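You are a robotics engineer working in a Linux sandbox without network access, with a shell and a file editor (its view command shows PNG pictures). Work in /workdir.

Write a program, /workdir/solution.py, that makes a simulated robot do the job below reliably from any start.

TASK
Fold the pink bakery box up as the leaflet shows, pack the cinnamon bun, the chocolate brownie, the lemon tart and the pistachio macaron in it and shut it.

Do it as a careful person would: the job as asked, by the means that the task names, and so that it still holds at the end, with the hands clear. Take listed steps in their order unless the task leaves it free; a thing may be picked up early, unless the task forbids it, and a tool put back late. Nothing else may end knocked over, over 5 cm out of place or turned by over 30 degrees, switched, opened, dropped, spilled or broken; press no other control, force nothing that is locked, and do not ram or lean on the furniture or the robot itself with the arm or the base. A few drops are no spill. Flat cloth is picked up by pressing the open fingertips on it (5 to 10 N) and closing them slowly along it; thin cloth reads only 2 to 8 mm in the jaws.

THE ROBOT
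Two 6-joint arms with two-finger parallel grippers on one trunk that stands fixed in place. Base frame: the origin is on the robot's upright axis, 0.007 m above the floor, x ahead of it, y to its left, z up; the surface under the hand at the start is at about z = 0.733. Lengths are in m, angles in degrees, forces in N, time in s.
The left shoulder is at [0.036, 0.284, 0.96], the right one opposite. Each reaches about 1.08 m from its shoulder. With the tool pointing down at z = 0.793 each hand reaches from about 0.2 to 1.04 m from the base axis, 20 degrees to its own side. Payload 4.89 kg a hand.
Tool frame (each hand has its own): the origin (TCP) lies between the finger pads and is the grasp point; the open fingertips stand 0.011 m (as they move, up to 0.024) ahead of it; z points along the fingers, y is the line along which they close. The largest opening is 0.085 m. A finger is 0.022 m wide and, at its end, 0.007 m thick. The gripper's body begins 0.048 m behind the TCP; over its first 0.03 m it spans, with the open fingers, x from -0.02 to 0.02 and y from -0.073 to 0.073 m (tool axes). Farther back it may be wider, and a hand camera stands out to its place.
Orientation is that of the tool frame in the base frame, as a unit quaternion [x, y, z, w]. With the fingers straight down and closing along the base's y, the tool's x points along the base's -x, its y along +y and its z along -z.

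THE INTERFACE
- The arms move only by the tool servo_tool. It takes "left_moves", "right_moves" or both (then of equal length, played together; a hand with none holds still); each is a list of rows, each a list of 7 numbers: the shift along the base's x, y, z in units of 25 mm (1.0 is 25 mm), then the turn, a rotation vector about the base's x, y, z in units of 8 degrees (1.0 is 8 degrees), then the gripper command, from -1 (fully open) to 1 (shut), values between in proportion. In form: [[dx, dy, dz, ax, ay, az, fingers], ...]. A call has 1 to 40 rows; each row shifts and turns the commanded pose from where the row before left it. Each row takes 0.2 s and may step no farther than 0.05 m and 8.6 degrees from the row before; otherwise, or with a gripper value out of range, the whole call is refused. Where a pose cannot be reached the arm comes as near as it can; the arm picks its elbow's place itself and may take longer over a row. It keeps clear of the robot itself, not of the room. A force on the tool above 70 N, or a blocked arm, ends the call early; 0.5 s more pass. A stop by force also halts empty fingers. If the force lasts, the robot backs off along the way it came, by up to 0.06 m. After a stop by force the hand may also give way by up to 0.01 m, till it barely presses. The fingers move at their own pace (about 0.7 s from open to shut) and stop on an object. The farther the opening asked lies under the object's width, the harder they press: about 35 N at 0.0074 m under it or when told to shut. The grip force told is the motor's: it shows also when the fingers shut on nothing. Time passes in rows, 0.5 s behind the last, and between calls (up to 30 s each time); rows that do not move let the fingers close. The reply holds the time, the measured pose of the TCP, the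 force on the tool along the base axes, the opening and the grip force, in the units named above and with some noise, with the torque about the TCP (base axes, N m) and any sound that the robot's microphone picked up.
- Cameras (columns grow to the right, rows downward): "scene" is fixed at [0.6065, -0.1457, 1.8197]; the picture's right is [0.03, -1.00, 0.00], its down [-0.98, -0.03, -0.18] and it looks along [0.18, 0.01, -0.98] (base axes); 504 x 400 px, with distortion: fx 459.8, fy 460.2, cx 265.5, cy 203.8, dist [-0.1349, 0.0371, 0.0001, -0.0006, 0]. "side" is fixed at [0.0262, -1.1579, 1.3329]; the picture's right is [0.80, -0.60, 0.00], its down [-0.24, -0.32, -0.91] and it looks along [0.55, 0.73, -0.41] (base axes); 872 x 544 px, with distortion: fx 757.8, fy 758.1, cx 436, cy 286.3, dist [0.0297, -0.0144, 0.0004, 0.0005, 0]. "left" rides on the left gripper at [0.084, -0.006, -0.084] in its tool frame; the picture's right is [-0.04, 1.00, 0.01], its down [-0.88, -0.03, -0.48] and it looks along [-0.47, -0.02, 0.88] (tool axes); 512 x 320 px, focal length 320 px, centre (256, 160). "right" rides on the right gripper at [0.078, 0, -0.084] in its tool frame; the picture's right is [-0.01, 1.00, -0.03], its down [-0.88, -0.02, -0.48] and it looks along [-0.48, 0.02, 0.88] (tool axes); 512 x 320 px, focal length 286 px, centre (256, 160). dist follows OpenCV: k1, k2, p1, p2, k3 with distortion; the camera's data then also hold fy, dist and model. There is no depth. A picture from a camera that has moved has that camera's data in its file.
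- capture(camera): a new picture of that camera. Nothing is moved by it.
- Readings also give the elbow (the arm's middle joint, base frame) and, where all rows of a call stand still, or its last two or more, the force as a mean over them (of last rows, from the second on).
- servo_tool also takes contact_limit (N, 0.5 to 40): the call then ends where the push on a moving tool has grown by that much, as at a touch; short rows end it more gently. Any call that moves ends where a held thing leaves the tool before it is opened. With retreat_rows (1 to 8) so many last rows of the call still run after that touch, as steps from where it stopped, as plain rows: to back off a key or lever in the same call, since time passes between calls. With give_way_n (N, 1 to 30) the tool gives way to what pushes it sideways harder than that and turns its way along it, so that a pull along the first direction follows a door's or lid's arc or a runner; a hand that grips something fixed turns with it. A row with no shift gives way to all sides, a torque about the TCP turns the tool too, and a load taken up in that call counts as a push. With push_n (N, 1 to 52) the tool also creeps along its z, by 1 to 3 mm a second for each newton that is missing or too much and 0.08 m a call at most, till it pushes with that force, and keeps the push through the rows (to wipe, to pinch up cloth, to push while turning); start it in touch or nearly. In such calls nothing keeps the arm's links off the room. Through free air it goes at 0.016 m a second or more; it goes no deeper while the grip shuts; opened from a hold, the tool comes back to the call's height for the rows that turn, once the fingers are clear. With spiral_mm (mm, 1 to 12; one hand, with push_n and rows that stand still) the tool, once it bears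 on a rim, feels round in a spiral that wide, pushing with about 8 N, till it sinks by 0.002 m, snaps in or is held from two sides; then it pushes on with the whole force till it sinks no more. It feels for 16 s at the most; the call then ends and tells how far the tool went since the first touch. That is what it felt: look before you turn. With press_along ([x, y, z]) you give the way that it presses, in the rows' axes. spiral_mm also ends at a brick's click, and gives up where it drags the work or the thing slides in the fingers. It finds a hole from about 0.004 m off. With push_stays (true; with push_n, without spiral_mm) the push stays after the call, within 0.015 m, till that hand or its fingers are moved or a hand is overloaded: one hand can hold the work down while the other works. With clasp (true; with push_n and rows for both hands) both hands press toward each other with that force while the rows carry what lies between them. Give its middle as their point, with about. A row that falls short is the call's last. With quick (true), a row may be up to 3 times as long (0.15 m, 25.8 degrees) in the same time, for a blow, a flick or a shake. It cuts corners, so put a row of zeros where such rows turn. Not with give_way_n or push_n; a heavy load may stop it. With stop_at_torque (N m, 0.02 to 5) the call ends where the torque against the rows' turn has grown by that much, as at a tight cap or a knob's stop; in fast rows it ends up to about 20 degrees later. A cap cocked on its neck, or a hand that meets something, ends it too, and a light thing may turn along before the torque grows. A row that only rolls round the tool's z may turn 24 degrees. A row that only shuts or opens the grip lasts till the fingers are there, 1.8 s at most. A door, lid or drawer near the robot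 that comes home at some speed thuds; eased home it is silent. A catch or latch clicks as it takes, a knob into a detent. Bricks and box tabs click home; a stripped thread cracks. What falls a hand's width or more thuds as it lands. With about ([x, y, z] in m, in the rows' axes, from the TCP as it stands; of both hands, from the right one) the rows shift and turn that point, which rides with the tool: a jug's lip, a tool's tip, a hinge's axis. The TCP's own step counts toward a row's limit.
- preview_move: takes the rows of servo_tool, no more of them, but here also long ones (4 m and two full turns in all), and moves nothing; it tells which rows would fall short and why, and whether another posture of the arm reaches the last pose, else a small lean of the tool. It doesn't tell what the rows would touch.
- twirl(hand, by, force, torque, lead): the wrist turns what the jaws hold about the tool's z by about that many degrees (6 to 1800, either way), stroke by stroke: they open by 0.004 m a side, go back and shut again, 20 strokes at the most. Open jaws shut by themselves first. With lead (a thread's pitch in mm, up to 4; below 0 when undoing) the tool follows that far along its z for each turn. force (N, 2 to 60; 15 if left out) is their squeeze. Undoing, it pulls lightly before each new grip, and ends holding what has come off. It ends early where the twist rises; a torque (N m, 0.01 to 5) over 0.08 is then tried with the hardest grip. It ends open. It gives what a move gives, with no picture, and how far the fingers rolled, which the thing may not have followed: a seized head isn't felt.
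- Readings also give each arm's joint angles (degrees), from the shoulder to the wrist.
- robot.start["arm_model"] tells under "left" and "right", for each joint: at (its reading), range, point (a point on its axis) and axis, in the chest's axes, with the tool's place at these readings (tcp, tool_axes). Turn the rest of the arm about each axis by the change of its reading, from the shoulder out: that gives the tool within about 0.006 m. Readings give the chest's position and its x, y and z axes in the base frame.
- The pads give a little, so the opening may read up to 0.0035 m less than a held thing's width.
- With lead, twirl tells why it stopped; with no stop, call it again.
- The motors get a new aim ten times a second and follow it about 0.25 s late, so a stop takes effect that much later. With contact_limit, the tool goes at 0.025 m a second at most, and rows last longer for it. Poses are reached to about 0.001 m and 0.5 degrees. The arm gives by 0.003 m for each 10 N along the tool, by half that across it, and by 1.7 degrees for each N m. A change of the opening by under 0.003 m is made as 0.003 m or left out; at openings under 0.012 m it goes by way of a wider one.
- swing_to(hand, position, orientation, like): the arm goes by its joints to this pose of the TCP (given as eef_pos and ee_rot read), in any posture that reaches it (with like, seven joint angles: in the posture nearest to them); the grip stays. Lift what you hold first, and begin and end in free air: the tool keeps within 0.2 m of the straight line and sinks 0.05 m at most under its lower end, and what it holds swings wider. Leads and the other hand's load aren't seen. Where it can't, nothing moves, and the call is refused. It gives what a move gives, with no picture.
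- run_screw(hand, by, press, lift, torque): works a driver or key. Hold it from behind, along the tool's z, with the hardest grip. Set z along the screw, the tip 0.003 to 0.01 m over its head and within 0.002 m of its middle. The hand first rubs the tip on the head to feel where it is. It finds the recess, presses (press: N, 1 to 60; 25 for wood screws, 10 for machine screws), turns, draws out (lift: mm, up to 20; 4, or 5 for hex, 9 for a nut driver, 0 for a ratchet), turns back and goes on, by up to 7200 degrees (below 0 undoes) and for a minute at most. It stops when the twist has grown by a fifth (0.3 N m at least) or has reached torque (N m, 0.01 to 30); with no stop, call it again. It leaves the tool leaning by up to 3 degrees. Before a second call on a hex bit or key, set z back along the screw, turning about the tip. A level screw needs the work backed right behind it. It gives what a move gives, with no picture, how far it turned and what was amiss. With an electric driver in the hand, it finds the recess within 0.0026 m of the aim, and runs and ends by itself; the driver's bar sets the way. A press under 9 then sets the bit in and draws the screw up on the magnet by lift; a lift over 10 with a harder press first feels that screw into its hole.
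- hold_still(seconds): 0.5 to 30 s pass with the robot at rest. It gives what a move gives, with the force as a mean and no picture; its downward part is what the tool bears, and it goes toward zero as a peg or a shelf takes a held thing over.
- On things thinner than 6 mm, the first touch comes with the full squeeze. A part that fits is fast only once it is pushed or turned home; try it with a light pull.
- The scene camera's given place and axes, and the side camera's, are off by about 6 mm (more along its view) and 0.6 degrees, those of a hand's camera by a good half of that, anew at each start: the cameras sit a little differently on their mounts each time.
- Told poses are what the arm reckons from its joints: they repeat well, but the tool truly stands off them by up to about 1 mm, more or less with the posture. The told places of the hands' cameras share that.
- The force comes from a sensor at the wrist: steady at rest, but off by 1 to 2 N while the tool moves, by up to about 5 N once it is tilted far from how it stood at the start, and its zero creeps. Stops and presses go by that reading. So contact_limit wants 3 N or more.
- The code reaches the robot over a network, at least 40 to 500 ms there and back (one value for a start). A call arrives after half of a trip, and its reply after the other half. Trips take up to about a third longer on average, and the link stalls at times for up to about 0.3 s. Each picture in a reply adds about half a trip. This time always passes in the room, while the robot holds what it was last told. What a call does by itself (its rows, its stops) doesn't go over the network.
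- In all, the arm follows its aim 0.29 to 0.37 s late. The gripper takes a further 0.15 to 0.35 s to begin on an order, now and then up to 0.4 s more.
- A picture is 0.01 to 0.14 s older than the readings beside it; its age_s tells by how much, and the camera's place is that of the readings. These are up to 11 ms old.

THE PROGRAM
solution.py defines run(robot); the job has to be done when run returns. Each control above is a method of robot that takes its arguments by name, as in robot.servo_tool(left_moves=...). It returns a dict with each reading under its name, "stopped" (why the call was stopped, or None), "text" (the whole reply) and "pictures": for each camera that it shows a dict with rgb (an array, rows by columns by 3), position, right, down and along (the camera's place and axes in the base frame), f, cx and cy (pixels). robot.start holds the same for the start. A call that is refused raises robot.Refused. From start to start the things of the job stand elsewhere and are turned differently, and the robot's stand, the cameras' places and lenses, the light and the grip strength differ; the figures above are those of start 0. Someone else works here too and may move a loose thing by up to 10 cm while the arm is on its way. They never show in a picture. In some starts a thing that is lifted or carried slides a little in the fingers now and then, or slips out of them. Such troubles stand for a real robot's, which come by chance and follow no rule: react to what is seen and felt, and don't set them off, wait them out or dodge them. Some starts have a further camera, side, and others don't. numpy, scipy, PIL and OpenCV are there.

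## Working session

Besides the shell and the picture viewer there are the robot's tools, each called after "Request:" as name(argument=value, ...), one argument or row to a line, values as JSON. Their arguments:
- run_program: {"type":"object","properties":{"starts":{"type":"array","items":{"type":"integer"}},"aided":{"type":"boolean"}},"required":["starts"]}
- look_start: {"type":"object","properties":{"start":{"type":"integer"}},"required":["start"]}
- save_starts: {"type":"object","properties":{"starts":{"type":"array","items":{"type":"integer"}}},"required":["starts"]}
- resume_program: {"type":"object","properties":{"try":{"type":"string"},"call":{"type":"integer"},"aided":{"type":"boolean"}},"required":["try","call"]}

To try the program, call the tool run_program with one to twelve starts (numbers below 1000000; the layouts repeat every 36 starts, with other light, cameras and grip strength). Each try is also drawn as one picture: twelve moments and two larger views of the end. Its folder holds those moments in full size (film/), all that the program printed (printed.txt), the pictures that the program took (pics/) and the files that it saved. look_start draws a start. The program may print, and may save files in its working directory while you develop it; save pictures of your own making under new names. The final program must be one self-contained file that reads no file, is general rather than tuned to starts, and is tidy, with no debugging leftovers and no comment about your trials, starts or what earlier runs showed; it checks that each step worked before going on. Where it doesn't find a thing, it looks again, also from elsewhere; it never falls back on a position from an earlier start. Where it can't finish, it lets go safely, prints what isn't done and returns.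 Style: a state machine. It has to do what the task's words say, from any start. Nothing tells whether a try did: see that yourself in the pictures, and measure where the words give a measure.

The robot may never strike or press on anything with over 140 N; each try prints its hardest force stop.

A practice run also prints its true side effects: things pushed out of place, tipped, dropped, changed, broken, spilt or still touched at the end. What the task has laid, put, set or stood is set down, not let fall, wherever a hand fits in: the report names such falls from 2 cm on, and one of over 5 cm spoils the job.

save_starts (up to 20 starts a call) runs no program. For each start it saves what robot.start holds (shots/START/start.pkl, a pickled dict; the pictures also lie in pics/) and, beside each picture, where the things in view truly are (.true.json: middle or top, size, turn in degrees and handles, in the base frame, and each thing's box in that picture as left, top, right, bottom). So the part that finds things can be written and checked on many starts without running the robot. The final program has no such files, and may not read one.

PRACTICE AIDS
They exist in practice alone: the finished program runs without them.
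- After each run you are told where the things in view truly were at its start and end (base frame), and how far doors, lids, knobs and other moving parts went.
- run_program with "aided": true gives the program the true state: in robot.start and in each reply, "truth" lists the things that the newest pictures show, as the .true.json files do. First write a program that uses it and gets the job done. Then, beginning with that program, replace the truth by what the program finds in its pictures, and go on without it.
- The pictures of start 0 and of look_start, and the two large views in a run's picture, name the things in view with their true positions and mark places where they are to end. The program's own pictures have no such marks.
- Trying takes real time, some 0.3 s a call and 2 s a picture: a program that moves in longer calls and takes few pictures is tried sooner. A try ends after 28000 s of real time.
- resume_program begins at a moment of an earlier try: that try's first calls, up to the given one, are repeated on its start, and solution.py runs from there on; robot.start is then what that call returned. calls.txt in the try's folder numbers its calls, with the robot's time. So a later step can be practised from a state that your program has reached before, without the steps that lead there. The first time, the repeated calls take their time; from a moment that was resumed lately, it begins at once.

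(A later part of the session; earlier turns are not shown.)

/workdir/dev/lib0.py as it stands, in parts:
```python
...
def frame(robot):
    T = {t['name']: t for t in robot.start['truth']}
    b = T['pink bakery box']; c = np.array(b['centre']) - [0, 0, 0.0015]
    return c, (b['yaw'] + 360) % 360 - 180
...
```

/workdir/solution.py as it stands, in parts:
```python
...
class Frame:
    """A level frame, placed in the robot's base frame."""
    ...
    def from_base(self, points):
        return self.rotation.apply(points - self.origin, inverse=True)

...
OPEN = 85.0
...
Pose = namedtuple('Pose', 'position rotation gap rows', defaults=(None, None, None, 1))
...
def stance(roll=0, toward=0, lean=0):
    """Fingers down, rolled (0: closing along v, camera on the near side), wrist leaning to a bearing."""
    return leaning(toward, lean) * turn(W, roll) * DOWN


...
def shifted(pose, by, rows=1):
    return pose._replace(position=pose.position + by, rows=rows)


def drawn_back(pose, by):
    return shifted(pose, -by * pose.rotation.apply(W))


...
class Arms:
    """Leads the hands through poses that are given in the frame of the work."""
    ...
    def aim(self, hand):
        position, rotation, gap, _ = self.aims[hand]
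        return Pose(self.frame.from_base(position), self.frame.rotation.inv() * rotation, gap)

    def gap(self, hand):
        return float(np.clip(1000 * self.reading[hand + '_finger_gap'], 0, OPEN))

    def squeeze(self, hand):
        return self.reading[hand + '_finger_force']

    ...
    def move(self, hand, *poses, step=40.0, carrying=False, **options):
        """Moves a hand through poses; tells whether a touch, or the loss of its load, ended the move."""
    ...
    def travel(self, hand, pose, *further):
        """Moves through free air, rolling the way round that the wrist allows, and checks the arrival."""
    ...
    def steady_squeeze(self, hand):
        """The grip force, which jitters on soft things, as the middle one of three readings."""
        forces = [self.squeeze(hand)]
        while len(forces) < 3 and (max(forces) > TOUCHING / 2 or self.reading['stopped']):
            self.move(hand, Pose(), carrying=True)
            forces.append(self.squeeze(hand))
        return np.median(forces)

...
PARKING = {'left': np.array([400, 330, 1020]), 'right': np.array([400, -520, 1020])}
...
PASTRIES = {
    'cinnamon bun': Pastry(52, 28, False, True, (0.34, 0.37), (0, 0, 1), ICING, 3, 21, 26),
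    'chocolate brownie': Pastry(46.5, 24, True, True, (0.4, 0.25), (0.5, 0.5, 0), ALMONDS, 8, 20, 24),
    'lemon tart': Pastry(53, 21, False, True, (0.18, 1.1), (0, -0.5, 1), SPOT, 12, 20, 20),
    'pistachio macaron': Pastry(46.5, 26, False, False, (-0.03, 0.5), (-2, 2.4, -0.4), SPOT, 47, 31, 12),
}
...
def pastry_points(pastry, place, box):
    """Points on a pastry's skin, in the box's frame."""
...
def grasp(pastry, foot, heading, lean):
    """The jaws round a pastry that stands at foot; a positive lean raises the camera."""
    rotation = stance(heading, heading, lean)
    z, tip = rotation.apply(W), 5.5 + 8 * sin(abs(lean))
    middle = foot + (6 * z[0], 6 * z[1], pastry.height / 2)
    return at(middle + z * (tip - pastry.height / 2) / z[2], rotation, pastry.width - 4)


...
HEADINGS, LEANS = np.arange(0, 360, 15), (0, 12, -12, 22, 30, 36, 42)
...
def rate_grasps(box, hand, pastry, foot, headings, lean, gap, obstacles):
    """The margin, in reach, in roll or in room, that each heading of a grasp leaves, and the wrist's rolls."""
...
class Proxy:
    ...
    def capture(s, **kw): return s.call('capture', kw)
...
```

```bash
cd /workdir; awk '/^== pick_pastry/{n++} n==3' runs/051_start26/log.txt | sed 's/  */ /g; s/ $//' | grep -v 'spot\|locate' | tail -n +8 | head -24 | cut -c1-110; cat > dev/x_grip.py <<'EOF'

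def log(*a, end='\n'):
    with open('log.txt', 'a') as f: print(*a, file=f, end=end)

def run(robot):
    A = Arms(robot); T = {t['name']: t for t in robot.start['truth']}
    table = T['pink bakery box']['centre'][2] * 1000 - 1.5
    A.frame = Frame((0, 0, table)); h = 'left'
    A.travel('right', Pose(A.frame.from_base(PARKING['right']), stance(0), OPEN))
    P = {n: Frame([*np.array(T[n]['centre'][:2]) * 1000, table + 12], T[n]['yaw']) for n in PASTRIES}
    def rd(tag=''):
        log(f"{tag}{A.gap(h) - A.aims[h].gap:+.1f}/{A.squeeze(h):.1f}" + ('S' if A.reading['stopped'] else ''), end=' ')
    def still(n):
        for _ in range(n): A.move(h, Pose(), carrying=True); rd()
    def step(*s):
        t = A.reading['clock']; A.move(h, *[Pose(gap=A.aims[h].gap + x) for x in s], carrying=True); rd(f'| {A.aims[h].gap:.1f} {A.reading["clock"] - t:.1f}s ')
    for n, p in PASTRIES.items():
        if not p.soft: continue
        foot = A.frame.from_base(P[n].origin); others = np.vstack([pastry_points(PASTRIES[o], P[o], A.frame) for o in P if o != n])
        takes = P[n].yaw + np.arange(0, 360, 90) if p.square else HEADINGS
        m, lean, take = max((min(m, 8) - abs(l) / 12 - abs(r) / 200, l, t) for l in LEANS for m, r, t in zip(*rate_grasps(A.frame, h, p, foot, takes, l, p.width + 20, others), takes))
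        g = grasp(p, foot, take, lean)._replace(gap=p.width + 20); w = T[n]['size'][0] * 1000
        log('\n==', n, T[n]['size'], lean)
        A.travel(h, shifted(drawn_back(g, 70), 40 * W), drawn_back(g, 42), g._replace(rows=6))
        for k in range(REPEAT):
            trial(locals()); A.move(h, Pose(gap=w + 12, rows=2)); log('')
        A.move(h, drawn_back(g, 42), shifted(drawn_back(g, 70), 60 * W))
EOF
cat > dev/x1.py <<'EOF'
REPEAT = 4
def trial(L):
    A, h, w, step, still, k, robot = [L[x] for x in 'A h w step still k robot'.split()]
    A.move(h, Pose(gap=w + 2.5 + 0.17 * k))
    while A.squeeze(h) < 0.25 and A.aims[h].gap > w - 10:
        A.move(h, *[Pose(gap=A.aims[h].gap + x) for x in (3.1, -0.7)], carrying=True)
    L['rd'](f'{A.aims[h].gap:.1f} '); still(5)
    for j in range(2):
        if k == 0: robot.capture(camera=h)
        step(-3.1); still(5)
    if k == 0: robot.capture(camera=h)
EOF
cat src/[a-e]_*.py dev/x_grip.py dev/x1.py > solution.py
```

```text
#379 983s L(-71,328,22) F(-1,-2,-1) g50/0
#380 984s L(-71,328,22) F(-1,-2,-1) g50/0
#381 986s L(-71,328,22) F(-1,-2,-1) g49/0 brownie(-73,324,24)
#382 988s L(-71,329,22) F(-1,-2,-1) g48/0
#383 989s L(-71,329,22) F(-1,-2,-1) g48/0
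#384 990s L(-71,329,22) F(-1,-2,0) g48/1
#385 991s L(-71,329,22) F(-1,-2,0) g46/1
#386 992s L(-71,329,22) F(-1,-2,0) g45/2
#387 993s L(-71,329,22) F(-1,-2,0) g45/1
#388 994s L(-71,329,22) F(-1,-2,0) g42/11
 stop: stopped in row 1 (left hand): the held thing left the tool; the comman
#389 996s L(-71,329,21) F(0,-2,-1) g42/2 STOP
#390 997s L(-71,329,21) F(0,-2,0) g42/0
pick_pastry_up#372 g42/0.5 brownie(-73,325,24)
== pack_pastry
#391 999s L(-71,329,80) F(0,-2,-1) g42/1 brownie(-73,325,83)
#392 1004s L(36,38,79) F(0,-2,-1) g42/1 brownie(33,35,83)
#393 1008s L(36,38,20) F(0,-2,0) g42/1 brownie(33,35,24)
#394 1010s L(36,38,12) F(0,-2,2) g42/2 brownie(33,35,16)
#395 1012s L(35,37,13) F(0,-2,0) g55/0
#396 1014s L(23,25,98) F(0,-2,-1) g55/0
#397 1018s L(-35,23,189) F(-1,0,0) g83/0
#398 1018s left
pack_pastry#390 0.85(2,-1) [1,0,0 0 0] brownie(34,36,16)
```

Request:
run_program(
  starts=[17,26],
  aided=true,
)

```text
start 17: the program ran to its end; ended at 585 s after 352 calls; force stops 0; side effects: bake bun broken; bake brownie broken; picture: runs/052_start17/film.png
truly, at the start (base frame, m): pink bakery box middle [0.758, -0.191, 0.732], turned 173.0 degrees; cinnamon bun middle [0.622, 0.155, 0.759], turned 42.0 degrees; pink bakery box inside top [0.758, -0.192, 0.734], turned 173.0 degrees; chocolate brownie middle [0.718, 0.156, 0.756], turned -91.0 degrees; lemon tart middle [0.781, 0.13, 0.755], turned 11.0 degrees; pistachio macaron middle [0.853, 0.13, 0.757], turned 37.0 degrees; walnut serving board middle [0.747, 0.143, 0.737], turned -98.0 degrees; pink bakery box right back ear middle [0.632, -0.294, 0.732], turned to 0.0 degrees (shut 90.0, open 0.0); dish cloth middle [0.813, 0.593, 0.892], its own corners [[0.736, 0.664, 0.892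], [0.737, 0.66, 0.894], [0.888, 0.658, 0.893], [0.888, 0.659, 0.892]], 52% lying open; pink bakery box right side middle [0.646, -0.177, 0.732], turned to 0.0 degrees (shut 90.0, open 0.0); pink bakery box right lid wing middle [0.628, -0.411, 0.732], turned to 0.0 degrees (shut 90.0, open 0.0); pink bakery box back wall middle [0.744, -0.308, 0.732], turned to -0.0 degrees (shut 90.0, open 0.0); pink bakery box lid middle [0.731, -0.42, 0.732], turned to 0.0 degrees (shut 90.0, open 0.0); pink bakery box right front ear middle [0.66, -0.06, 0.732], turned to -0.0 degrees (shut 90.0, open 0.0); pink bakery box inner wall middle [0.78, -0.014, 0.732], turned to -0.0 degrees (shut 90.0, open 0.0); pink bakery box front wall middle [0.773, -0.073, 0.732], turned to -0.0 degrees (shut 90.0, open 0.0)
truly, at the end (base frame, m): pink bakery box middle [0.758, -0.191, 0.732], turned 173.0 degrees; cinnamon bun middle [0.624, 0.155, 0.759], turned 41.0 degrees; pink bakery box inside top [0.758, -0.192, 0.734], turned 173.0 degrees; chocolate brownie middle [0.718, 0.156, 0.756], turned -91.0 degrees; lemon tart middle [0.782, 0.13, 0.755], turned 11.0 degrees; pistachio macaron middle [0.853, 0.13, 0.757], turned 37.0 degrees; walnut serving board middle [0.747, 0.142, 0.737], turned -98.0 degrees; pink bakery box inner wall middle [0.78, -0.014, 0.732], turned to -0.0 degrees (shut 90.0, open 0.0); pink bakery box wall top middle [0.776, -0.044, 0.732], turned to -0.0 degrees (shut 90.0, open 0.0); pink bakery box front wall middle [0.773, -0.073, 0.732], turned to -0.0 degrees (shut 90.0, open 0.0); pink bakery box right front ear middle [0.66, -0.06, 0.732], turned to -0.0 degrees (shut 90.0, open 0.0); pink bakery box left front ear middle [0.885, -0.088, 0.732], turned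 to -0.0 degrees (shut 90.0, open 0.0); pink bakery box right side middle [0.646, -0.177, 0.732], turned to 0.0 degrees (shut 90.0, open 0.0); pink bakery box right lid wing middle [0.628, -0.411, 0.732], turned to 0.0 degrees (shut 90.0, open 0.0); pink bakery box left side middle [0.871, -0.204, 0.732], turned to 0.0 degrees (shut 90.0, open 0.0); pink bakery box lid flap middle [0.718, -0.528, 0.732], turned to 0.0 degrees (shut 90.0, open 0.0)
truly, parts that move: pink bakery box right back ear turns from 90 (shut) to 0 (open) degrees: 0 at the start, 0 to 0 on the way, 0 at the end; pink bakery box right side turns from 90 (shut) to 0 (open) degrees: 0 at the start, 0 to 0 on the way, 0 at the end; pink bakery box right lid wing turns from 90 (shut) to 0 (open) degrees: 0 at the start, 0 to 0 on the way, 0 at the end; pink bakery box back wall turns from 90 (shut) to 0 (open) degrees: -0 at the start, -0 to -0 on the way, -0 at the end; pink bakery box lid turns from 90 (shut) to 0 (open) degrees: 0 at the start, 0 to 0 on the way, 0 at the end; pink bakery box right front ear turns from 90 (shut) to 0 (open) degrees: -0 at the start, -0 to -0 on the way, -0 at the end; pink bakery box inner wall turns from 90 (shut) to 0 (open) degrees: -0 at the start, -0 to -0 on the way, -0 at the end; pink bakery box front wall turns from 90 (shut) to 0 (open) degrees: -0 at the start, -0 to -0 on the way, -0 at the end

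start 26: the program ran to its end; ended at 414 s after 316 calls; force stops 0; side effects: none; picture: runs/052_start26/film.png
truly, at the start (base frame, m): pink bakery box middle [0.797, -0.155, 0.742], turned -169.0 degrees; cinnamon bun middle [0.898, 0.186, 0.766], turned 11.0 degrees; pink bakery box inside top [0.797, -0.156, 0.743], turned -169.0 degrees; chocolate brownie middle [0.734, 0.179, 0.764], turned -30.0 degrees; lemon tart middle [0.83, 0.158, 0.761], turned 105.0 degrees; pistachio macaron middle [0.668, 0.118, 0.765], turned -97.0 degrees; pink bakery box right back ear middle [0.709, -0.292, 0.742], turned to 0.0 degrees (shut 90.0, open 0.0); pink bakery box right side middle [0.686, -0.176, 0.742], turned to 0.0 degrees (shut 90.0, open 0.0); walnut serving board middle [0.781, 0.168, 0.746], turned -86.0 degrees; pink bakery box right lid wing middle [0.741, -0.405, 0.742], turned to 0.0 degrees (shut 90.0, open 0.0); pink bakery box right front ear middle [0.664, -0.061, 0.742], turned to -0.0 degrees (shut 90.0, open 0.0); pink bakery box back wall middle [0.82, -0.271, 0.742], turned to -0.0 degrees (shut 90.0, open 0.0); pink bakery box inner wall middle [0.763, 0.02, 0.742], turned to -0.0 degrees (shut 90.0, open 0.0); pink bakery box wall top middle [0.769, -0.009, 0.742], turned to -0.0 degrees (shut 90.0, open 0.0); pink bakery box lid middle [0.841, -0.382, 0.742], turned to 0.0 degrees (shut 90.0, open 0.0); pink bakery box front wall middle [0.774, -0.039, 0.742], turned to -0.0 degrees (shut 90.0, open 0.0)
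truly, at the end (base frame, m): pink bakery box middle [0.797, -0.155, 0.742], turned -169.0 degrees; cinnamon bun middle [0.897, 0.185, 0.766], turned 11.0 degrees; pink bakery box inside top [0.797, -0.156, 0.743], turned -169.0 degrees; chocolate brownie middle [0.734, 0.179, 0.764], turned -30.0 degrees; lemon tart middle [0.83, 0.157, 0.761], turned 105.0 degrees; pistachio macaron middle [0.668, 0.118, 0.765], turned -97.0 degrees; walnut serving board middle [0.781, 0.168, 0.746], turned -86.0 degrees; pink bakery box inner wall middle [0.763, 0.02, 0.742], turned to -0.0 degrees (shut 90.0, open 0.0); pink bakery box wall top middle [0.769, -0.009, 0.742], turned to -0.0 degrees (shut 90.0, open 0.0); pink bakery box left front ear middle [0.886, -0.018, 0.742], turned to -0.0 degrees (shut 90.0, open 0.0); pink bakery box front wall middle [0.774, -0.039, 0.742], turned to -0.0 degrees (shut 90.0, open 0.0); pink bakery box right front ear middle [0.664, -0.061, 0.742], turned to -0.0 degrees (shut 90.0, open 0.0); pink bakery box left side middle [0.908, -0.133, 0.742], turned to 0.0 degrees (shut 90.0, open 0.0); pink bakery box right side middle [0.686, -0.176, 0.742], turned to 0.0 degrees (shut 90.0, open 0.0); rack leg middle [0.732, 0.176, 0.511], turned -81.0 degrees; cream sisal sleeve middle [0.793, 0.028, 0.518], turned -81.0 degrees
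truly, parts that move: pink bakery box right back ear turns from 90 (shut) to 0 (open) degrees: 0 at the start, 0 to 0 on the way, 0 at the end; pink bakery box right side turns from 90 (shut) to 0 (open) degrees: 0 at the start, 0 to 0 on the way, 0 at the end; pink bakery box right lid wing turns from 90 (shut) to 0 (open) degrees: 0 at the start, 0 to 0 on the way, 0 at the end; pink bakery box right front ear turns from 90 (shut) to 0 (open) degrees: -0 at the start, -0 to -0 on the way, -0 at the end; pink bakery box back wall turns from 90 (shut) to 0 (open) degrees: -0 at the start, -0 to -0 on the way, -0 at the end; pink bakery box inner wall turns from 90 (shut) to 0 (open) degrees: -0 at the start, -0 to -0 on the way, -0 at the end; pink bakery box wall top turns from 90 (shut) to 0 (open) degrees: -0 at the start, -0 to -0 on the way, -0 at the end; pink bakery box lid turns from 90 (shut) to 0 (open) degrees: 0 at the start, 0 to 0 on the way, 0 at the end
```

```bash
cd /workdir; cat runs/052_start17/log.txt; cat runs/052_start26/log.txt | awk 'NR%6<=4'; ls runs/052_start17/pics | head -20
```

```text
== cinnamon bun [0.054, 0.053, 0.03] 0
51.6 +0.4/0.4 +0.4/0.5 +0.4/0.2 +0.4/0.8 +0.4/0.5 +0.4/0.5 | 48.5 2.9s +8.7/2.0S +0.7/1.7 +0.7/1.2 +0.7/0.9 +0.7/1.1 +0.7/1.9 | 45.4 3.1s +9.8/0.1S +1.0/2.7 +1.0/3.0 +1.0/2.9 +1.0/2.8 +1.0/3.0 
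51.8 +0.2/0.4 +0.2/0.4 +0.2/1.0 +0.2/0.3 +0.2/0.5 +0.2/0.3 | 48.7 1.5s +0.1/2.2 +0.1/1.6 +0.1/1.8 +0.1/2.0 +0.1/1.4 +0.1/1.8 | 45.6 2.5s +4.0/7.9S +1.2/2.4 +0.8/2.6 +1.2/2.2 +1.2/1.8 +0.8/2.2 
50.5 +1.1/0.4 +1.1/0.3 +0.7/0.2 +1.1/0.0 +1.1/0.8 +1.1/0.4 | 47.4 2.1s +3.8/0.2S +1.8/2.1S +2.2/3.7S -0.2/1.7 -0.2/2.2 -0.2/1.3 | 44.3 2.0s +4.5/9.0S +0.9/4.9S +2.1/3.8S +1.3/1.4 +1.3/1.4 +1.3/1.0 
55.6 -0.0/0.3 -0.0/0.0 -0.0/0.1 -0.0/0.0 -0.0/0.1 -0.0/0.2 | 52.5 2.0s +0.3/0.0 +0.3/0.1 +0.3/0.1 +0.3/0.0 +0.3/0.0 +0.3/0.1 | 49.4 1.9s +0.2/0.1 +0.2/0.1 +0.2/0.0 +0.2/0.2 +0.2/0.1 +0.2/0.0 

== chocolate brownie [0.044, 0.044, 0.025] 0
43.7 +0.7/0.9 +0.7/1.0 +0.7/0.5 +0.7/0.5 +0.7/1.6 +0.7/0.7 | 40.6 2.2s -0.2/1.9 -0.2/2.4 -0.2/1.6 -0.2/1.5 -0.2/2.1 -0.2/1.8 | 37.5 2.7s +3.7/0.2S +2.5/0.1S +9.7/0.0S +0.9/1.7S +0.5/0.7 +0.5/1.4 
39.0 +0.2/1.3 +0.2/1.1 +0.2/0.6 +0.2/0.8 +0.2/1.1 +0.2/0.9 | 35.9 2.1s +1.3/1.7S +0.9/1.2S +0.5/1.5 +0.9/1.3 +0.9/0.8 +0.9/1.1 | 32.8 2.1s +2.8/0.0S +6.8/1.8S +0.4/1.1 +0.4/1.9 +0.4/1.8 +0.4/1.4 
36.3 +0.1/0.5 +0.1/0.0 +0.1/0.2 +0.1/0.4 +0.1/0.2 +0.1/0.2 | 33.2 1.9s -0.0/1.8 -0.0/1.8 -0.0/1.8 -0.0/1.2 -0.0/1.5 -0.0/1.5 | 30.1 2.9s +3.1/5.8S +9.9/0.2S +1.9/4.6S +0.7/1.7 +0.7/2.1 +0.7/1.6 
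33.7 +0.3/0.5 +0.3/0.1 +0.3/1.1 +0.3/0.2 +0.3/0.8 +0.3/0.2 | 30.6 2.2s +1.0/1.6S +1.0/0.9 +1.0/0.6 +1.0/1.0 +1.0/1.0 +1.0/1.6 | 27.5 2.6s +4.9/2.0S +2.9/3.6S +5.7/1.6S +3.3/2.2S +0.9/2.2 +0.9/2.2 

== lemon tart [0.054, 0.053, 0.022] 0
51.6 +0.0/0.3 +0.0/0.8 +0.0/0.4 +0.0/0.7 +0.0/0.6 +0.0/0.5 | 48.5 2.1s +0.3/1.6 +0.3/1.7 +0.3/1.7 +0.3/2.0 +0.3/1.4 +0.3/1.7 | 45.4 2.2s +1.0/2.7 +1.0/3.2 +1.0/2.8 +1.0/3.6 +1.0/3.0 +1.0/4.0 
51.1 +0.1/0.6 +0.1/0.7 +0.1/0.8 +0.1/0.9 +0.1/0.6 +0.1/0.4 | 48.0 2.2s +1.6/3.4S +0.8/1.4 +0.8/1.4 +0.8/1.0 +0.8/1.2 +0.8/1.2 | 44.9 2.4s +1.1/2.2S +1.5/2.7 +1.5/2.2 +1.5/3.1 +1.5/2.7 +1.5/2.7 
51.2 +0.8/0.5 +0.8/0.9 +0.8/1.2 +0.8/0.3 +0.8/0.6 +0.4/0.2 | 48.1 2.3s +9.9/0.1S +0.7/1.7 +0.7/1.9 +0.7/1.7 +0.7/1.7 +0.7/1.7 | 45.0 2.3s +2.2/5.1S +1.4/4.1 +1.4/2.7 +1.4/3.2 +1.4/3.4 +1.4/2.7 
51.4 +0.2/0.6 +0.2/0.7 +0.2/0.9 +0.2/0.6 +0.2/0.9 +0.2/0.8 | 48.3 2.2s +0.9/1.8S +0.5/0.8 +0.5/0.6 +0.5/1.0 +0.5/1.5 +0.5/0.7 | 45.2 2.7s +2.4/4.1S +0.8/2.0 +0.8/2.5 +0.8/2.2 +0.8/2.3 +0.8/2.6 

== cinnamon bun [0.05, 0.049, 0.029] 0
49.0 -0.2/0.4 -0.2/0.6 -0.2/0.2 -0.2/0.3 -0.2/0.6 -0.2/0.2 | 45.9 1.8s +0.5/1.1 +0.5/1.2 +0.5/1.8 +0.5/1.0 +0.5/1.2 +0.5/0.9 | 42.8 1.8s +1.2/2.5 +1.2/2.6 +1.2/2.2 +1.2/2.7 +1.2/2.8 +1.2/2.1 
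47.8 +0.6/0.5 +0.6/0.4 +0.6/0.4 +0.6/0.3 +0.6/0.2 +0.6/0.6 | 44.7 2.2s +6.5/2.5S +0.9/1.5 +0.9/1.2 +0.9/1.4 +0.9/1.1 +0.9/1.8 | 41.6 1.5s +1.2/3.2 +1.2/3.3 +1.2/2.7 +1.2/3.0 +1.2/3.6 +1.2/3.0 
46.0 -0.0/0.9 +0.4/0.8 -0.0/0.8 +0.4/1.1 +0.4/0.9 -0.0/0.7 | 42.9 1.5s +1.1/1.6 +1.1/1.5 +1.1/2.0 +1.1/2.2 +1.1/2.1 +1.1/1.6 | 39.8 1.4s +1.4/3.6 +1.4/3.3 +1.4/4.0 +1.4/4.0 +1.4/3.7 +1.4/3.7 

== chocolate brownie [0.048, 0.048, 0.025] 0
47.0 +0.6/0.8 +0.6/1.0 +0.6/0.7 +0.6/1.2 +0.6/1.4 +0.6/1.9 | 43.9 1.8s +0.1/1.6 +0.1/1.9 +0.1/2.1 +0.1/1.5 +0.1/1.8 +0.1/1.5 | 40.8 1.6s +1.2/2.6 +1.2/3.3 +1.2/3.0 +1.2/3.0 +1.2/3.2 +1.2/3.0 
47.9 +0.1/0.7 +0.1/0.1 +0.1/0.9 +0.1/0.3 +0.1/0.9 +0.1/0.9 | 44.8 1.2s +0.4/0.7 +0.4/0.8 +0.4/0.9 +0.4/1.4 +0.4/1.4 +0.4/0.9 | 41.7 1.5s +0.7/3.2 +0.7/3.3 +0.7/3.3 +0.7/3.1 +0.7/2.8 +0.7/3.4 
48.2 -0.2/0.4 -0.2/0.0 -0.2/0.5 -0.2/0.1 -0.2/0.0 -0.2/0.1 | 45.1 1.2s +0.5/0.8 +0.5/0.6 +0.1/1.4 +0.1/0.9 +0.5/1.3 +0.5/1.3 | 42.0 1.3s +1.2/2.2 +1.2/2.3 +1.2/2.0 +1.2/2.0 +1.2/2.8 +1.2/2.0 

== lemon tart [0.052, 0.051, 0.02] 0
51.0 +0.2/0.3 +0.2/0.1 +0.2/0.0 +0.2/0.4 +0.2/0.9 +0.2/0.1 | 47.9 1.8s +0.9/1.1 +0.9/0.9 +0.9/1.2 +0.9/0.9 +0.9/1.1 +0.9/0.8 | 44.8 1.8s +0.8/3.1 +0.8/2.4 +0.8/1.4 +0.8/2.6 +0.8/2.8 +0.8/2.2 
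50.5 +0.3/0.4 +0.3/0.1 +0.3/0.3 +0.3/0.6 +0.3/0.1 +0.3/0.2 | 47.4 2.1s +2.2/0.0S +0.6/1.2 +0.6/0.9 +0.6/0.4 +0.6/1.1 +0.6/0.4 | 44.3 2.2s +1.3/2.2 +1.3/2.5 +1.3/2.0 +1.3/2.3 +1.3/2.4 +1.3/1.7 
50.8 +0.4/0.4 +0.4/0.7 +0.4/0.4 +0.4/0.3 +0.4/0.8 +0.4/0.4 | 47.7 2.2s +0.3/0.8 +0.3/2.2 +0.3/0.5 +0.3/0.6 +0.3/1.1 +0.3/1.1 | 44.6 1.2s +1.4/2.0 +1.4/2.5 +1.4/2.0 +1.4/2.4 +1.4/2.5 +1.4/2.0 
000_left.json
000_left.png
000_right.json
000_right.png
000_scene.json
000_scene.png
000_side.json
000_side.png
022_left.json
022_left.png
031_left.json
031_left.png
040_left.json
040_left.png
150_left.json
150_left.png
157_left.json
157_left.png
165_left.json
165_left.png
```

```bash
cd /workdir; python3 - <<'EOF'
import cv2, numpy as np, glob
F=sorted(glob.glob('runs/052_start17/pics/*_left.png'))[1:7]
I=[cv2.resize(cv2.imread(f)[130:320,130:390],None,fx=2,fy=2,interpolation=cv2.INTER_CUBIC) for f in F]
cv2.imwrite('v/out.png',np.vstack([np.hstack(I[:3]),np.hstack(I[3:])]))
EOF
```

```text
(no output)
```

View /workdir/v/out.png

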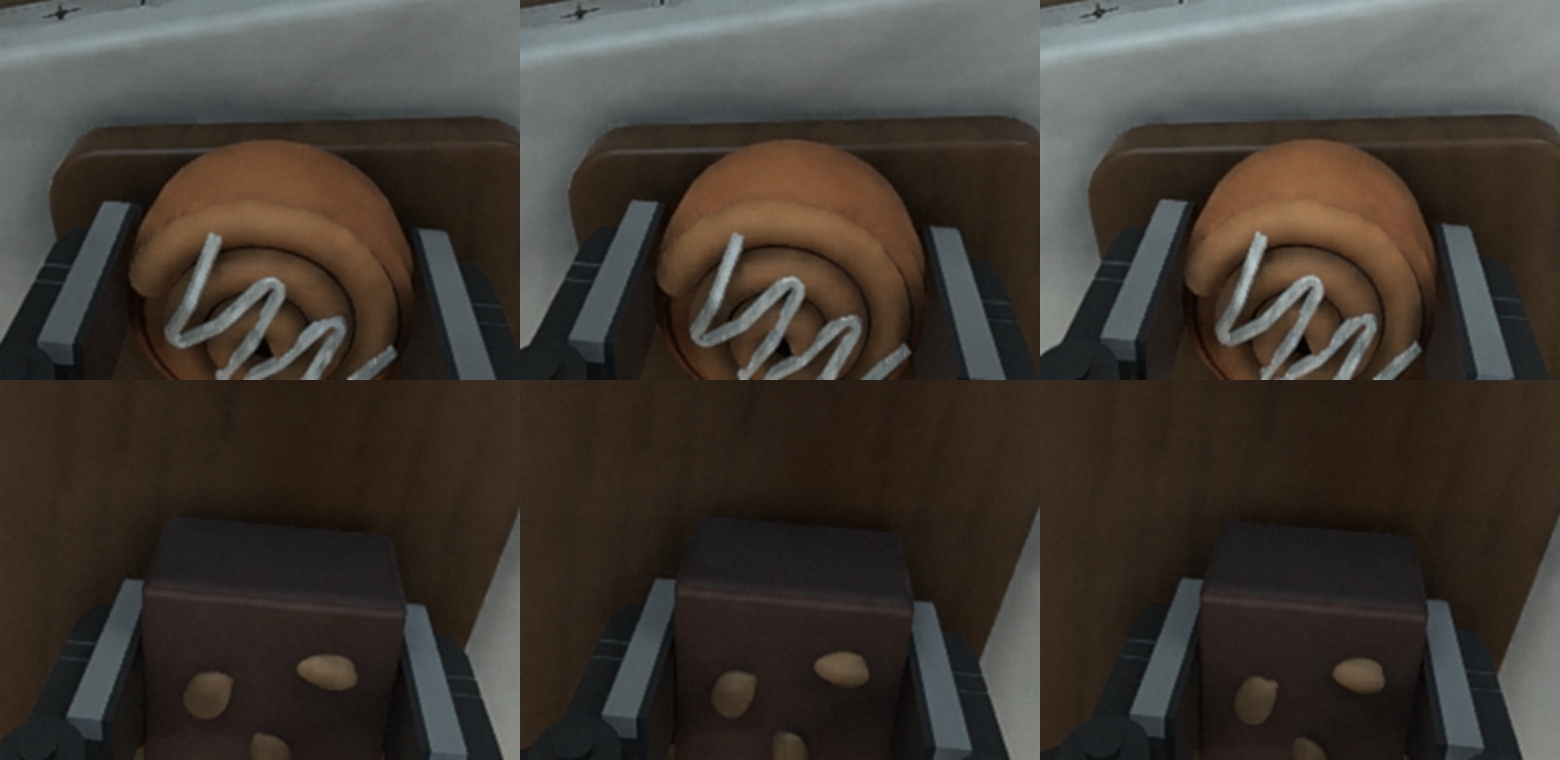

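```bash
cd /workdir; cat > dev/x1.py <<'EOF'
REPEAT = 6
def trial(L):
    A, h, w, step, still, k, robot, n = [L[x] for x in 'A h w step still k robot n'.split()]
    def mean(m=3):
        f = [A.squeeze(h)]; s = bool(A.reading['stopped'])
        for _ in range(m - 1): A.move(h, Pose(), carrying=True); f.append(A.squeeze(h)); s += bool(A.reading['stopped'])
        log(f'{A.aims[h].gap:.1f}:{np.mean(f):.1f}' + 'S' * s, end=' '); return np.mean(f)
    def z():
        t = [t for t in A.reading['truth'] if t['name'] == n]
        return t[0]['centre'][2] * 1000 - A.reading[h + '_eef_pos'][2] * 1000 if t else np.nan
    A.move(h, Pose(gap=w + 2.5 + 0.12 * k))
    while A.steady_squeeze(h) < 0.25 and A.aims[h].gap > w - 14:
        A.move(h, *[Pose(gap=A.aims[h].gap + x) for x in (3.1, -0.7)], carrying=True)
    log('CAB'[k % 3], end=' '); f = mean()
    while k % 3 and f < 0.8 and A.aims[h].gap > w - 14:
        a = A.aim(h)
        if k % 3 == 1: A.move(h, *[Pose(gap=a.gap + x) for x in (3.1, -0.4)], carrying=True)
        else: A.move(h, shifted(a, 0.3 * W)._replace(gap=a.gap + 3.1), a._replace(gap=a.gap - 0.4), Pose(rows=2), carrying=True)
        if A.reading['stopped'] and not L['T'].get('told'): L['T']['told'] = 1; print(A.reading['stopped'])
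        f = mean()
    a = A.aim(h); z0 = z(); A.move(h, Pose(rows=5), carrying=True); f0 = A.reading[h + '_mean force'][2]
    s = A.move(h, shifted(a, 15 * W, 2), Pose(rows=5), carrying=True); log(f'up {z() - z0:.0f}' + 'S' * s, f"w{f0 - A.reading.get(h + '_mean force', [0, 0, np.nan])[2]:.2f}", end=' ')
    s = A.move(h, *[shifted(a, (0, y, 15), 2) for y in (15, -15, 15, -15, 15, -15, 0)], Pose(rows=20), carrying=True); log(f'sh {z() - z0:.0f}' + 'S' * s, end=' '); mean()
    A.move(h, a._replace(rows=3), contact_limit=3)
EOF
cat src/[a-e]_*.py dev/x_grip.py dev/x1.py > solution.py
```

```text
(no output)
```

Request:
run_program(
  starts=[17,25],
  aided=true,
)

```text
start 17: the program ran to its end; ended at 882 s after 440 calls; force stops 0; side effects: none; picture: runs/053_start17/film.png
truly, at the start (base frame, m): pink bakery box middle [0.758, -0.191, 0.732], turned 173.0 degrees; cinnamon bun middle [0.622, 0.155, 0.759], turned 42.0 degrees; pink bakery box inside top [0.758, -0.192, 0.734], turned 173.0 degrees; chocolate brownie middle [0.718, 0.156, 0.756], turned -91.0 degrees; lemon tart middle [0.781, 0.13, 0.755], turned 11.0 degrees; pistachio macaron middle [0.853, 0.13, 0.757], turned 37.0 degrees; walnut serving board middle [0.747, 0.143, 0.737], turned -98.0 degrees; pink bakery box right back ear middle [0.632, -0.294, 0.732], turned to 0.0 degrees (shut 90.0, open 0.0); dish cloth middle [0.813, 0.593, 0.892], its own corners [[0.736, 0.664, 0.892], [0.737, 0.66, 0.894], [0.888, 0.658, 0.893], [0.888, 0.659, 0.892]], 52% lying open; pink bakery box right side middle [0.646, -0.177, 0.732], turned to 0.0 degrees (shut 90.0, open 0.0); pink bakery box right lid wing middle [0.628, -0.411, 0.732], turned to 0.0 degrees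 (shut 90.0, open 0.0); pink bakery box back wall middle [0.744, -0.308, 0.732], turned to -0.0 degrees (shut 90.0, open 0.0); pink bakery box lid middle [0.731, -0.42, 0.732], turned to 0.0 degrees (shut 90.0, open 0.0); pink bakery box right front ear middle [0.66, -0.06, 0.732], turned to -0.0 degrees (shut 90.0, open 0.0); pink bakery box inner wall middle [0.78, -0.014, 0.732], turned to -0.0 degrees (shut 90.0, open 0.0); pink bakery box front wall middle [0.773, -0.073, 0.732], turned to -0.0 degrees (shut 90.0, open 0.0)
truly, at the end (base frame, m): pink bakery box middle [0.758, -0.191, 0.732], turned 173.0 degrees; cinnamon bun middle [0.625, 0.155, 0.759], turned 41.0 degrees; pink bakery box inside top [0.758, -0.192, 0.734], turned 173.0 degrees; chocolate brownie middle [0.718, 0.155, 0.756], turned -91.0 degrees; lemon tart middle [0.782, 0.129, 0.755], turned 11.0 degrees; pistachio macaron middle [0.853, 0.13, 0.757], turned 37.0 degrees; walnut serving board middle [0.747, 0.142, 0.737], turned -98.0 degrees; pink bakery box inner wall middle [0.78, -0.014, 0.732], turned to -0.0 degrees (shut 90.0, open 0.0); pink bakery box wall top middle [0.776, -0.044, 0.732], turned to -0.0 degrees (shut 90.0, open 0.0); pink bakery box front wall middle [0.773, -0.073, 0.732], turned to -0.0 degrees (shut 90.0, open 0.0); pink bakery box right front ear middle [0.66, -0.06, 0.732], turned to -0.0 degrees (shut 90.0, open 0.0); pink bakery box left front ear middle [0.885, -0.088, 0.732], turned to -0.0 degrees (shut 90.0, open 0.0); pink bakery box right side middle [0.646, -0.177, 0.732], turned to 0.0 degrees (shut 90.0, open 0.0); pink bakery box right lid wing middle [0.628, -0.411, 0.732], turned to 0.0 degrees (shut 90.0, open 0.0); pink bakery box left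 side middle [0.871, -0.204, 0.732], turned to 0.0 degrees (shut 90.0, open 0.0); pink bakery box lid flap middle [0.718, -0.528, 0.732], turned to 0.0 degrees (shut 90.0, open 0.0)
truly, parts that move: pink bakery box right back ear turns from 90 (shut) to 0 (open) degrees: 0 at the start, 0 to 0 on the way, 0 at the end; pink bakery box right side turns from 90 (shut) to 0 (open) degrees: 0 at the start, 0 to 0 on the way, 0 at the end; pink bakery box right lid wing turns from 90 (shut) to 0 (open) degrees: 0 at the start, 0 to 0 on the way, 0 at the end; pink bakery box back wall turns from 90 (shut) to 0 (open) degrees: -0 at the start, -0 to -0 on the way, -0 at the end; pink bakery box lid turns from 90 (shut) to 0 (open) degrees: 0 at the start, 0 to 0 on the way, 0 at the end; pink bakery box right front ear turns from 90 (shut) to 0 (open) degrees: -0 at the start, -0 to -0 on the way, -0 at the end; pink bakery box inner wall turns from 90 (shut) to 0 (open) degrees: -0 at the start, -0 to -0 on the way, -0 at the end; pink bakery box front wall turns from 90 (shut) to 0 (open) degrees: -0 at the start, -0 to -0 on the way, -0 at the end
stopped in row 4 (left hand): the held thing left the tool; the commanded pose is now the measured one

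start 25: the program ran to its end; ended at 717 s after 435 calls; force stops 0; side effects: none; picture: runs/053_start25/film.png
truly, at the start (base frame, m): pink bakery box middle [0.84, -0.23, 0.741], turned -178.0 degrees; cinnamon bun middle [0.739, 0.061, 0.766], turned -16.0 degrees; pink bakery box inside top [0.84, -0.232, 0.743], turned -178.0 degrees; chocolate brownie middle [0.886, 0.115, 0.764], turned -101.0 degrees; lemon tart middle [0.788, 0.115, 0.762], turned 53.0 degrees; pistachio macaron middle [0.902, 0.183, 0.766], turned -107.0 degrees; pink bakery box right back ear middle [0.73, -0.351, 0.741], turned to 0.0 degrees (shut 90.0, open 0.0); pink bakery box right side middle [0.727, -0.233, 0.741], turned to 0.0 degrees (shut 90.0, open 0.0); pink bakery box right lid wing middle [0.744, -0.468, 0.741], turned to 0.0 degrees (shut 90.0, open 0.0); pink bakery box right front ear middle [0.724, -0.116, 0.741], turned to -0.0 degrees (shut 90.0, open 0.0); pink bakery box back wall middle [0.843, -0.348, 0.741], turned to -0.0 degrees (shut 90.0, open 0.0); pink bakery box lid middle [0.846, -0.461, 0.741], turned to 0.0 degrees (shut 90.0, open 0.0); walnut serving board middle [0.835, 0.114, 0.746], turned -70.0 degrees; pink bakery box front wall middle [0.836, -0.112, 0.741], turned to -0.0 degrees (shut 90.0, open 0.0)
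truly, at the end (base frame, m): pink bakery box middle [0.84, -0.23, 0.741], turned -178.0 degrees; cinnamon bun middle [0.739, 0.06, 0.766], turned -16.0 degrees; pink bakery box inside top [0.84, -0.232, 0.743], turned -178.0 degrees; chocolate brownie middle [0.886, 0.119, 0.764], turned -102.0 degrees; lemon tart middle [0.788, 0.114, 0.762], turned 51.0 degrees; pistachio macaron middle [0.902, 0.183, 0.766], turned -107.0 degrees; walnut serving board middle [0.835, 0.114, 0.746], turned -70.0 degrees; pink bakery box inner wall middle [0.835, -0.053, 0.741], turned to -0.0 degrees (shut 90.0, open 0.0); pink bakery box wall top middle [0.836, -0.082, 0.741], turned to -0.0 degrees (shut 90.0, open 0.0); pink bakery box front wall middle [0.836, -0.112, 0.741], turned to -0.0 degrees (shut 90.0, open 0.0); pink bakery box right front ear middle [0.724, -0.116, 0.741], turned to -0.0 degrees (shut 90.0, open 0.0); pink bakery box left front ear middle [0.949, -0.11, 0.741], turned to -0.0 degrees (shut 90.0, open 0.0); pink bakery box right side middle [0.727, -0.233, 0.741], turned to 0.0 degrees (shut 90.0, open 0.0); cream sisal sleeve middle [0.833, -0.01, 0.518], turned -82.0 degrees; pink bakery box left side middle [0.953, -0.227, 0.741], turned to 0.0 degrees (shut 90.0, open 0.0); leg and post board middle [0.891, 0.21, 0.509], turned -82.0 degrees
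truly, parts that move: pink bakery box right back ear turns from 90 (shut) to 0 (open) degrees: 0 at the start, 0 to 0 on the way, 0 at the end; pink bakery box right side turns from 90 (shut) to 0 (open) degrees: 0 at the start, 0 to 0 on the way, 0 at the end; pink bakery box right lid wing turns from 90 (shut) to 0 (open) degrees: 0 at the start, 0 to 0 on the way, 0 at the end; pink bakery box right front ear turns from 90 (shut) to 0 (open) degrees: -0 at the start, -0 to -0 on the way, -0 at the end; pink bakery box back wall turns from 90 (shut) to 0 (open) degrees: -0 at the start, -0 to -0 on the way, -0 at the end; pink bakery box lid turns from 90 (shut) to 0 (open) degrees: 0 at the start, 0 to 0 on the way, 0 at the end; pink bakery box front wall turns from 90 (shut) to 0 (open) degrees: -0 at the start, -0 to -0 on the way, -0 at the end; pink bakery box inner wall turns from 90 (shut) to 0 (open) degrees: -0 at the start, -0 to -0 on the way, -0 at the end
stopped in row 4 (left hand): the held thing left the tool; the commanded pose is now the measured one
```

```bash
cd /workdir; cat runs/053_start17/log.txt runs/053_start25/log.txt | grep .
```

```text
== cinnamon bun [0.054, 0.053, 0.03] 0
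C 51.6:0.3 up 0 w0.79 sh -0 51.6:0.3 
A 52.4:0.4 52.0:0.4 51.6:0.6 51.2:0.5S 50.8:0.6 50.4:0.6 50.0:1.5S up -0 w0.99 sh -1 50.0:0.6 
B 51.1:0.4 50.7:0.7 50.3:0.7 49.9:1.6 up 0 w2.39 sh 0 49.9:0.8 
C 51.3:0.4 up -1 w0.95 sh -1 51.3:0.6 
A 51.4:0.3 51.0:0.6 50.6:2.7S up 0 w0.24 sh -1 50.6:0.6 
B 51.5:0.6 51.1:0.5 50.7:0.3S 50.3:5.2S up 0 w0.25 sh 0 50.3:0.6 
== chocolate brownie [0.044, 0.044, 0.025] 0
C 43.7:1.1 up -1 w1.66 sh -1 43.7:0.9 
A 43.8:0.6 43.4:1.2 up 0 w1.25 sh 0 43.4:0.9 
B 43.9:0.8 up 0 w0.80 sh -2 43.9:1.0 
C 44.1:0.7 up -0 w0.85 sh 0 44.1:0.8 
A 43.5:0.8 up 0 w0.35 sh 0 43.5:1.0 
B 43.6:1.1 up -1 w1.09 sh -0 43.6:1.0 
== lemon tart [0.054, 0.053, 0.022] 0
C 51.6:0.6 up -0 w0.45 sh -1 51.6:0.6 
A 51.0:0.8 50.6:0.6 50.2:0.6S 49.8:0.7 49.4:1.0 up -1 w1.95 sh -0 49.4:0.8 
B 51.1:0.4 50.7:0.8 up -0 w1.16 sh -0 50.7:0.7 
C 52.0:0.6 up -1 w1.04 sh -1 52.0:0.5 
A 51.4:0.5 51.0:0.8 50.6:0.3S 50.2:0.6 49.8:0.7SS 49.4:1.3 up -0 w2.50 sh -1 49.4:1.5 
B 51.5:0.5 51.1:0.7 50.7:0.6 50.3:0.6 49.9:1.4 up 0 w1.65 sh -0 49.9:0.5 
== cinnamon bun [0.049, 0.048, 0.027] 0
C 48.0:0.4 up -1 w1.52 sh -0 48.0:0.1 
A 47.4:0.7 47.0:1.1 up -1 w2.28 sh -0 47.0:0.7 
B 48.2:0.4 47.8:0.2 47.4:1.3 up -1 w1.57 sh -1 47.4:0.9 
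C 48.4:0.6 up -1 w1.61 sh -1 48.4:0.4 
A 47.8:0.5 47.4:0.8 47.0:1.6 up -1 w2.61 sh -1 47.0:1.4 
B 49.3:0.3 48.9:0.3 48.5:0.2 48.1:0.6 47.7:0.3 47.3:1.0 up -1 w1.48 sh -0 47.3:0.5 
== chocolate brownie [0.05, 0.05, 0.023] 0
C 49.7:0.5 up -0 w1.46 sh -1 49.7:0.7 
A 49.1:0.2 48.7:0.6 48.3:0.6 47.9:1.0 up -1 w1.13 sh -0 47.9:0.7 
B 49.2:0.7 48.8:0.5 48.4:0.9 up -1 w0.73 sh -6 48.4:1.0 
C 49.4:1.3 up -2 w1.14 sh -9 49.4:0.8 
A 49.5:0.4 49.1:0.6 48.7:0.8 up -2 w0.50 sh -11 48.7:0.6 
B 48.9:0.6 48.5:0.7 48.1:0.6S 47.7:1.3 up -2 w1.07 sh -15 47.7:0.1 
== lemon tart [0.049, 0.048, 0.02] 0
C 48.0:0.1 up -9 w2.50 sh -9 48.0:0.4 
A 47.4:1.2 up -0 w-0.60 sh 0 47.4:0.7 
B 47.5:0.2 47.1:0.3 46.7:0.6 46.3:0.3 45.9:1.3 up 0 w3.41 sh -0 45.9:0.9 
C 47.0:0.6 up -0 w0.45 sh 0 47.0:0.6 
A 47.1:0.8 46.7:0.6 46.3:0.6 45.9:0.6S 45.5:0.5S 45.1:1.1 up 0 w1.33 sh 0 45.1:0.9 
B 47.2:0.4 46.8:0.4 46.4:0.3 46.0:1.6 up -0 w1.65 sh 0 46.0:0.9 
```

```bash
cd /workdir; python3 - <<'EOF'
s=open('dev/x1.py').read()
a=s.index("    log('CAB'"); b=s.index("    a = A.aim(h); z0")
s=s[:a]+"    mean(); A.move(h, Pose(gap=A.aims[h].gap - 3.05), carrying=True); mean(); mean(4)\n"+s[b:]
s=s.replace('REPEAT = 6','REPEAT = 3').replace(''', f"w{f0 - A.reading.get(h + '_mean force', [0, 0, np.nan])[2]:.2f}"''','')
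open('dev/x2.py','w').write(s)
EOF
cat src/[a-e]_*.py dev/x_grip.py dev/x2.py > solution.py
```

```text
(no output)
```

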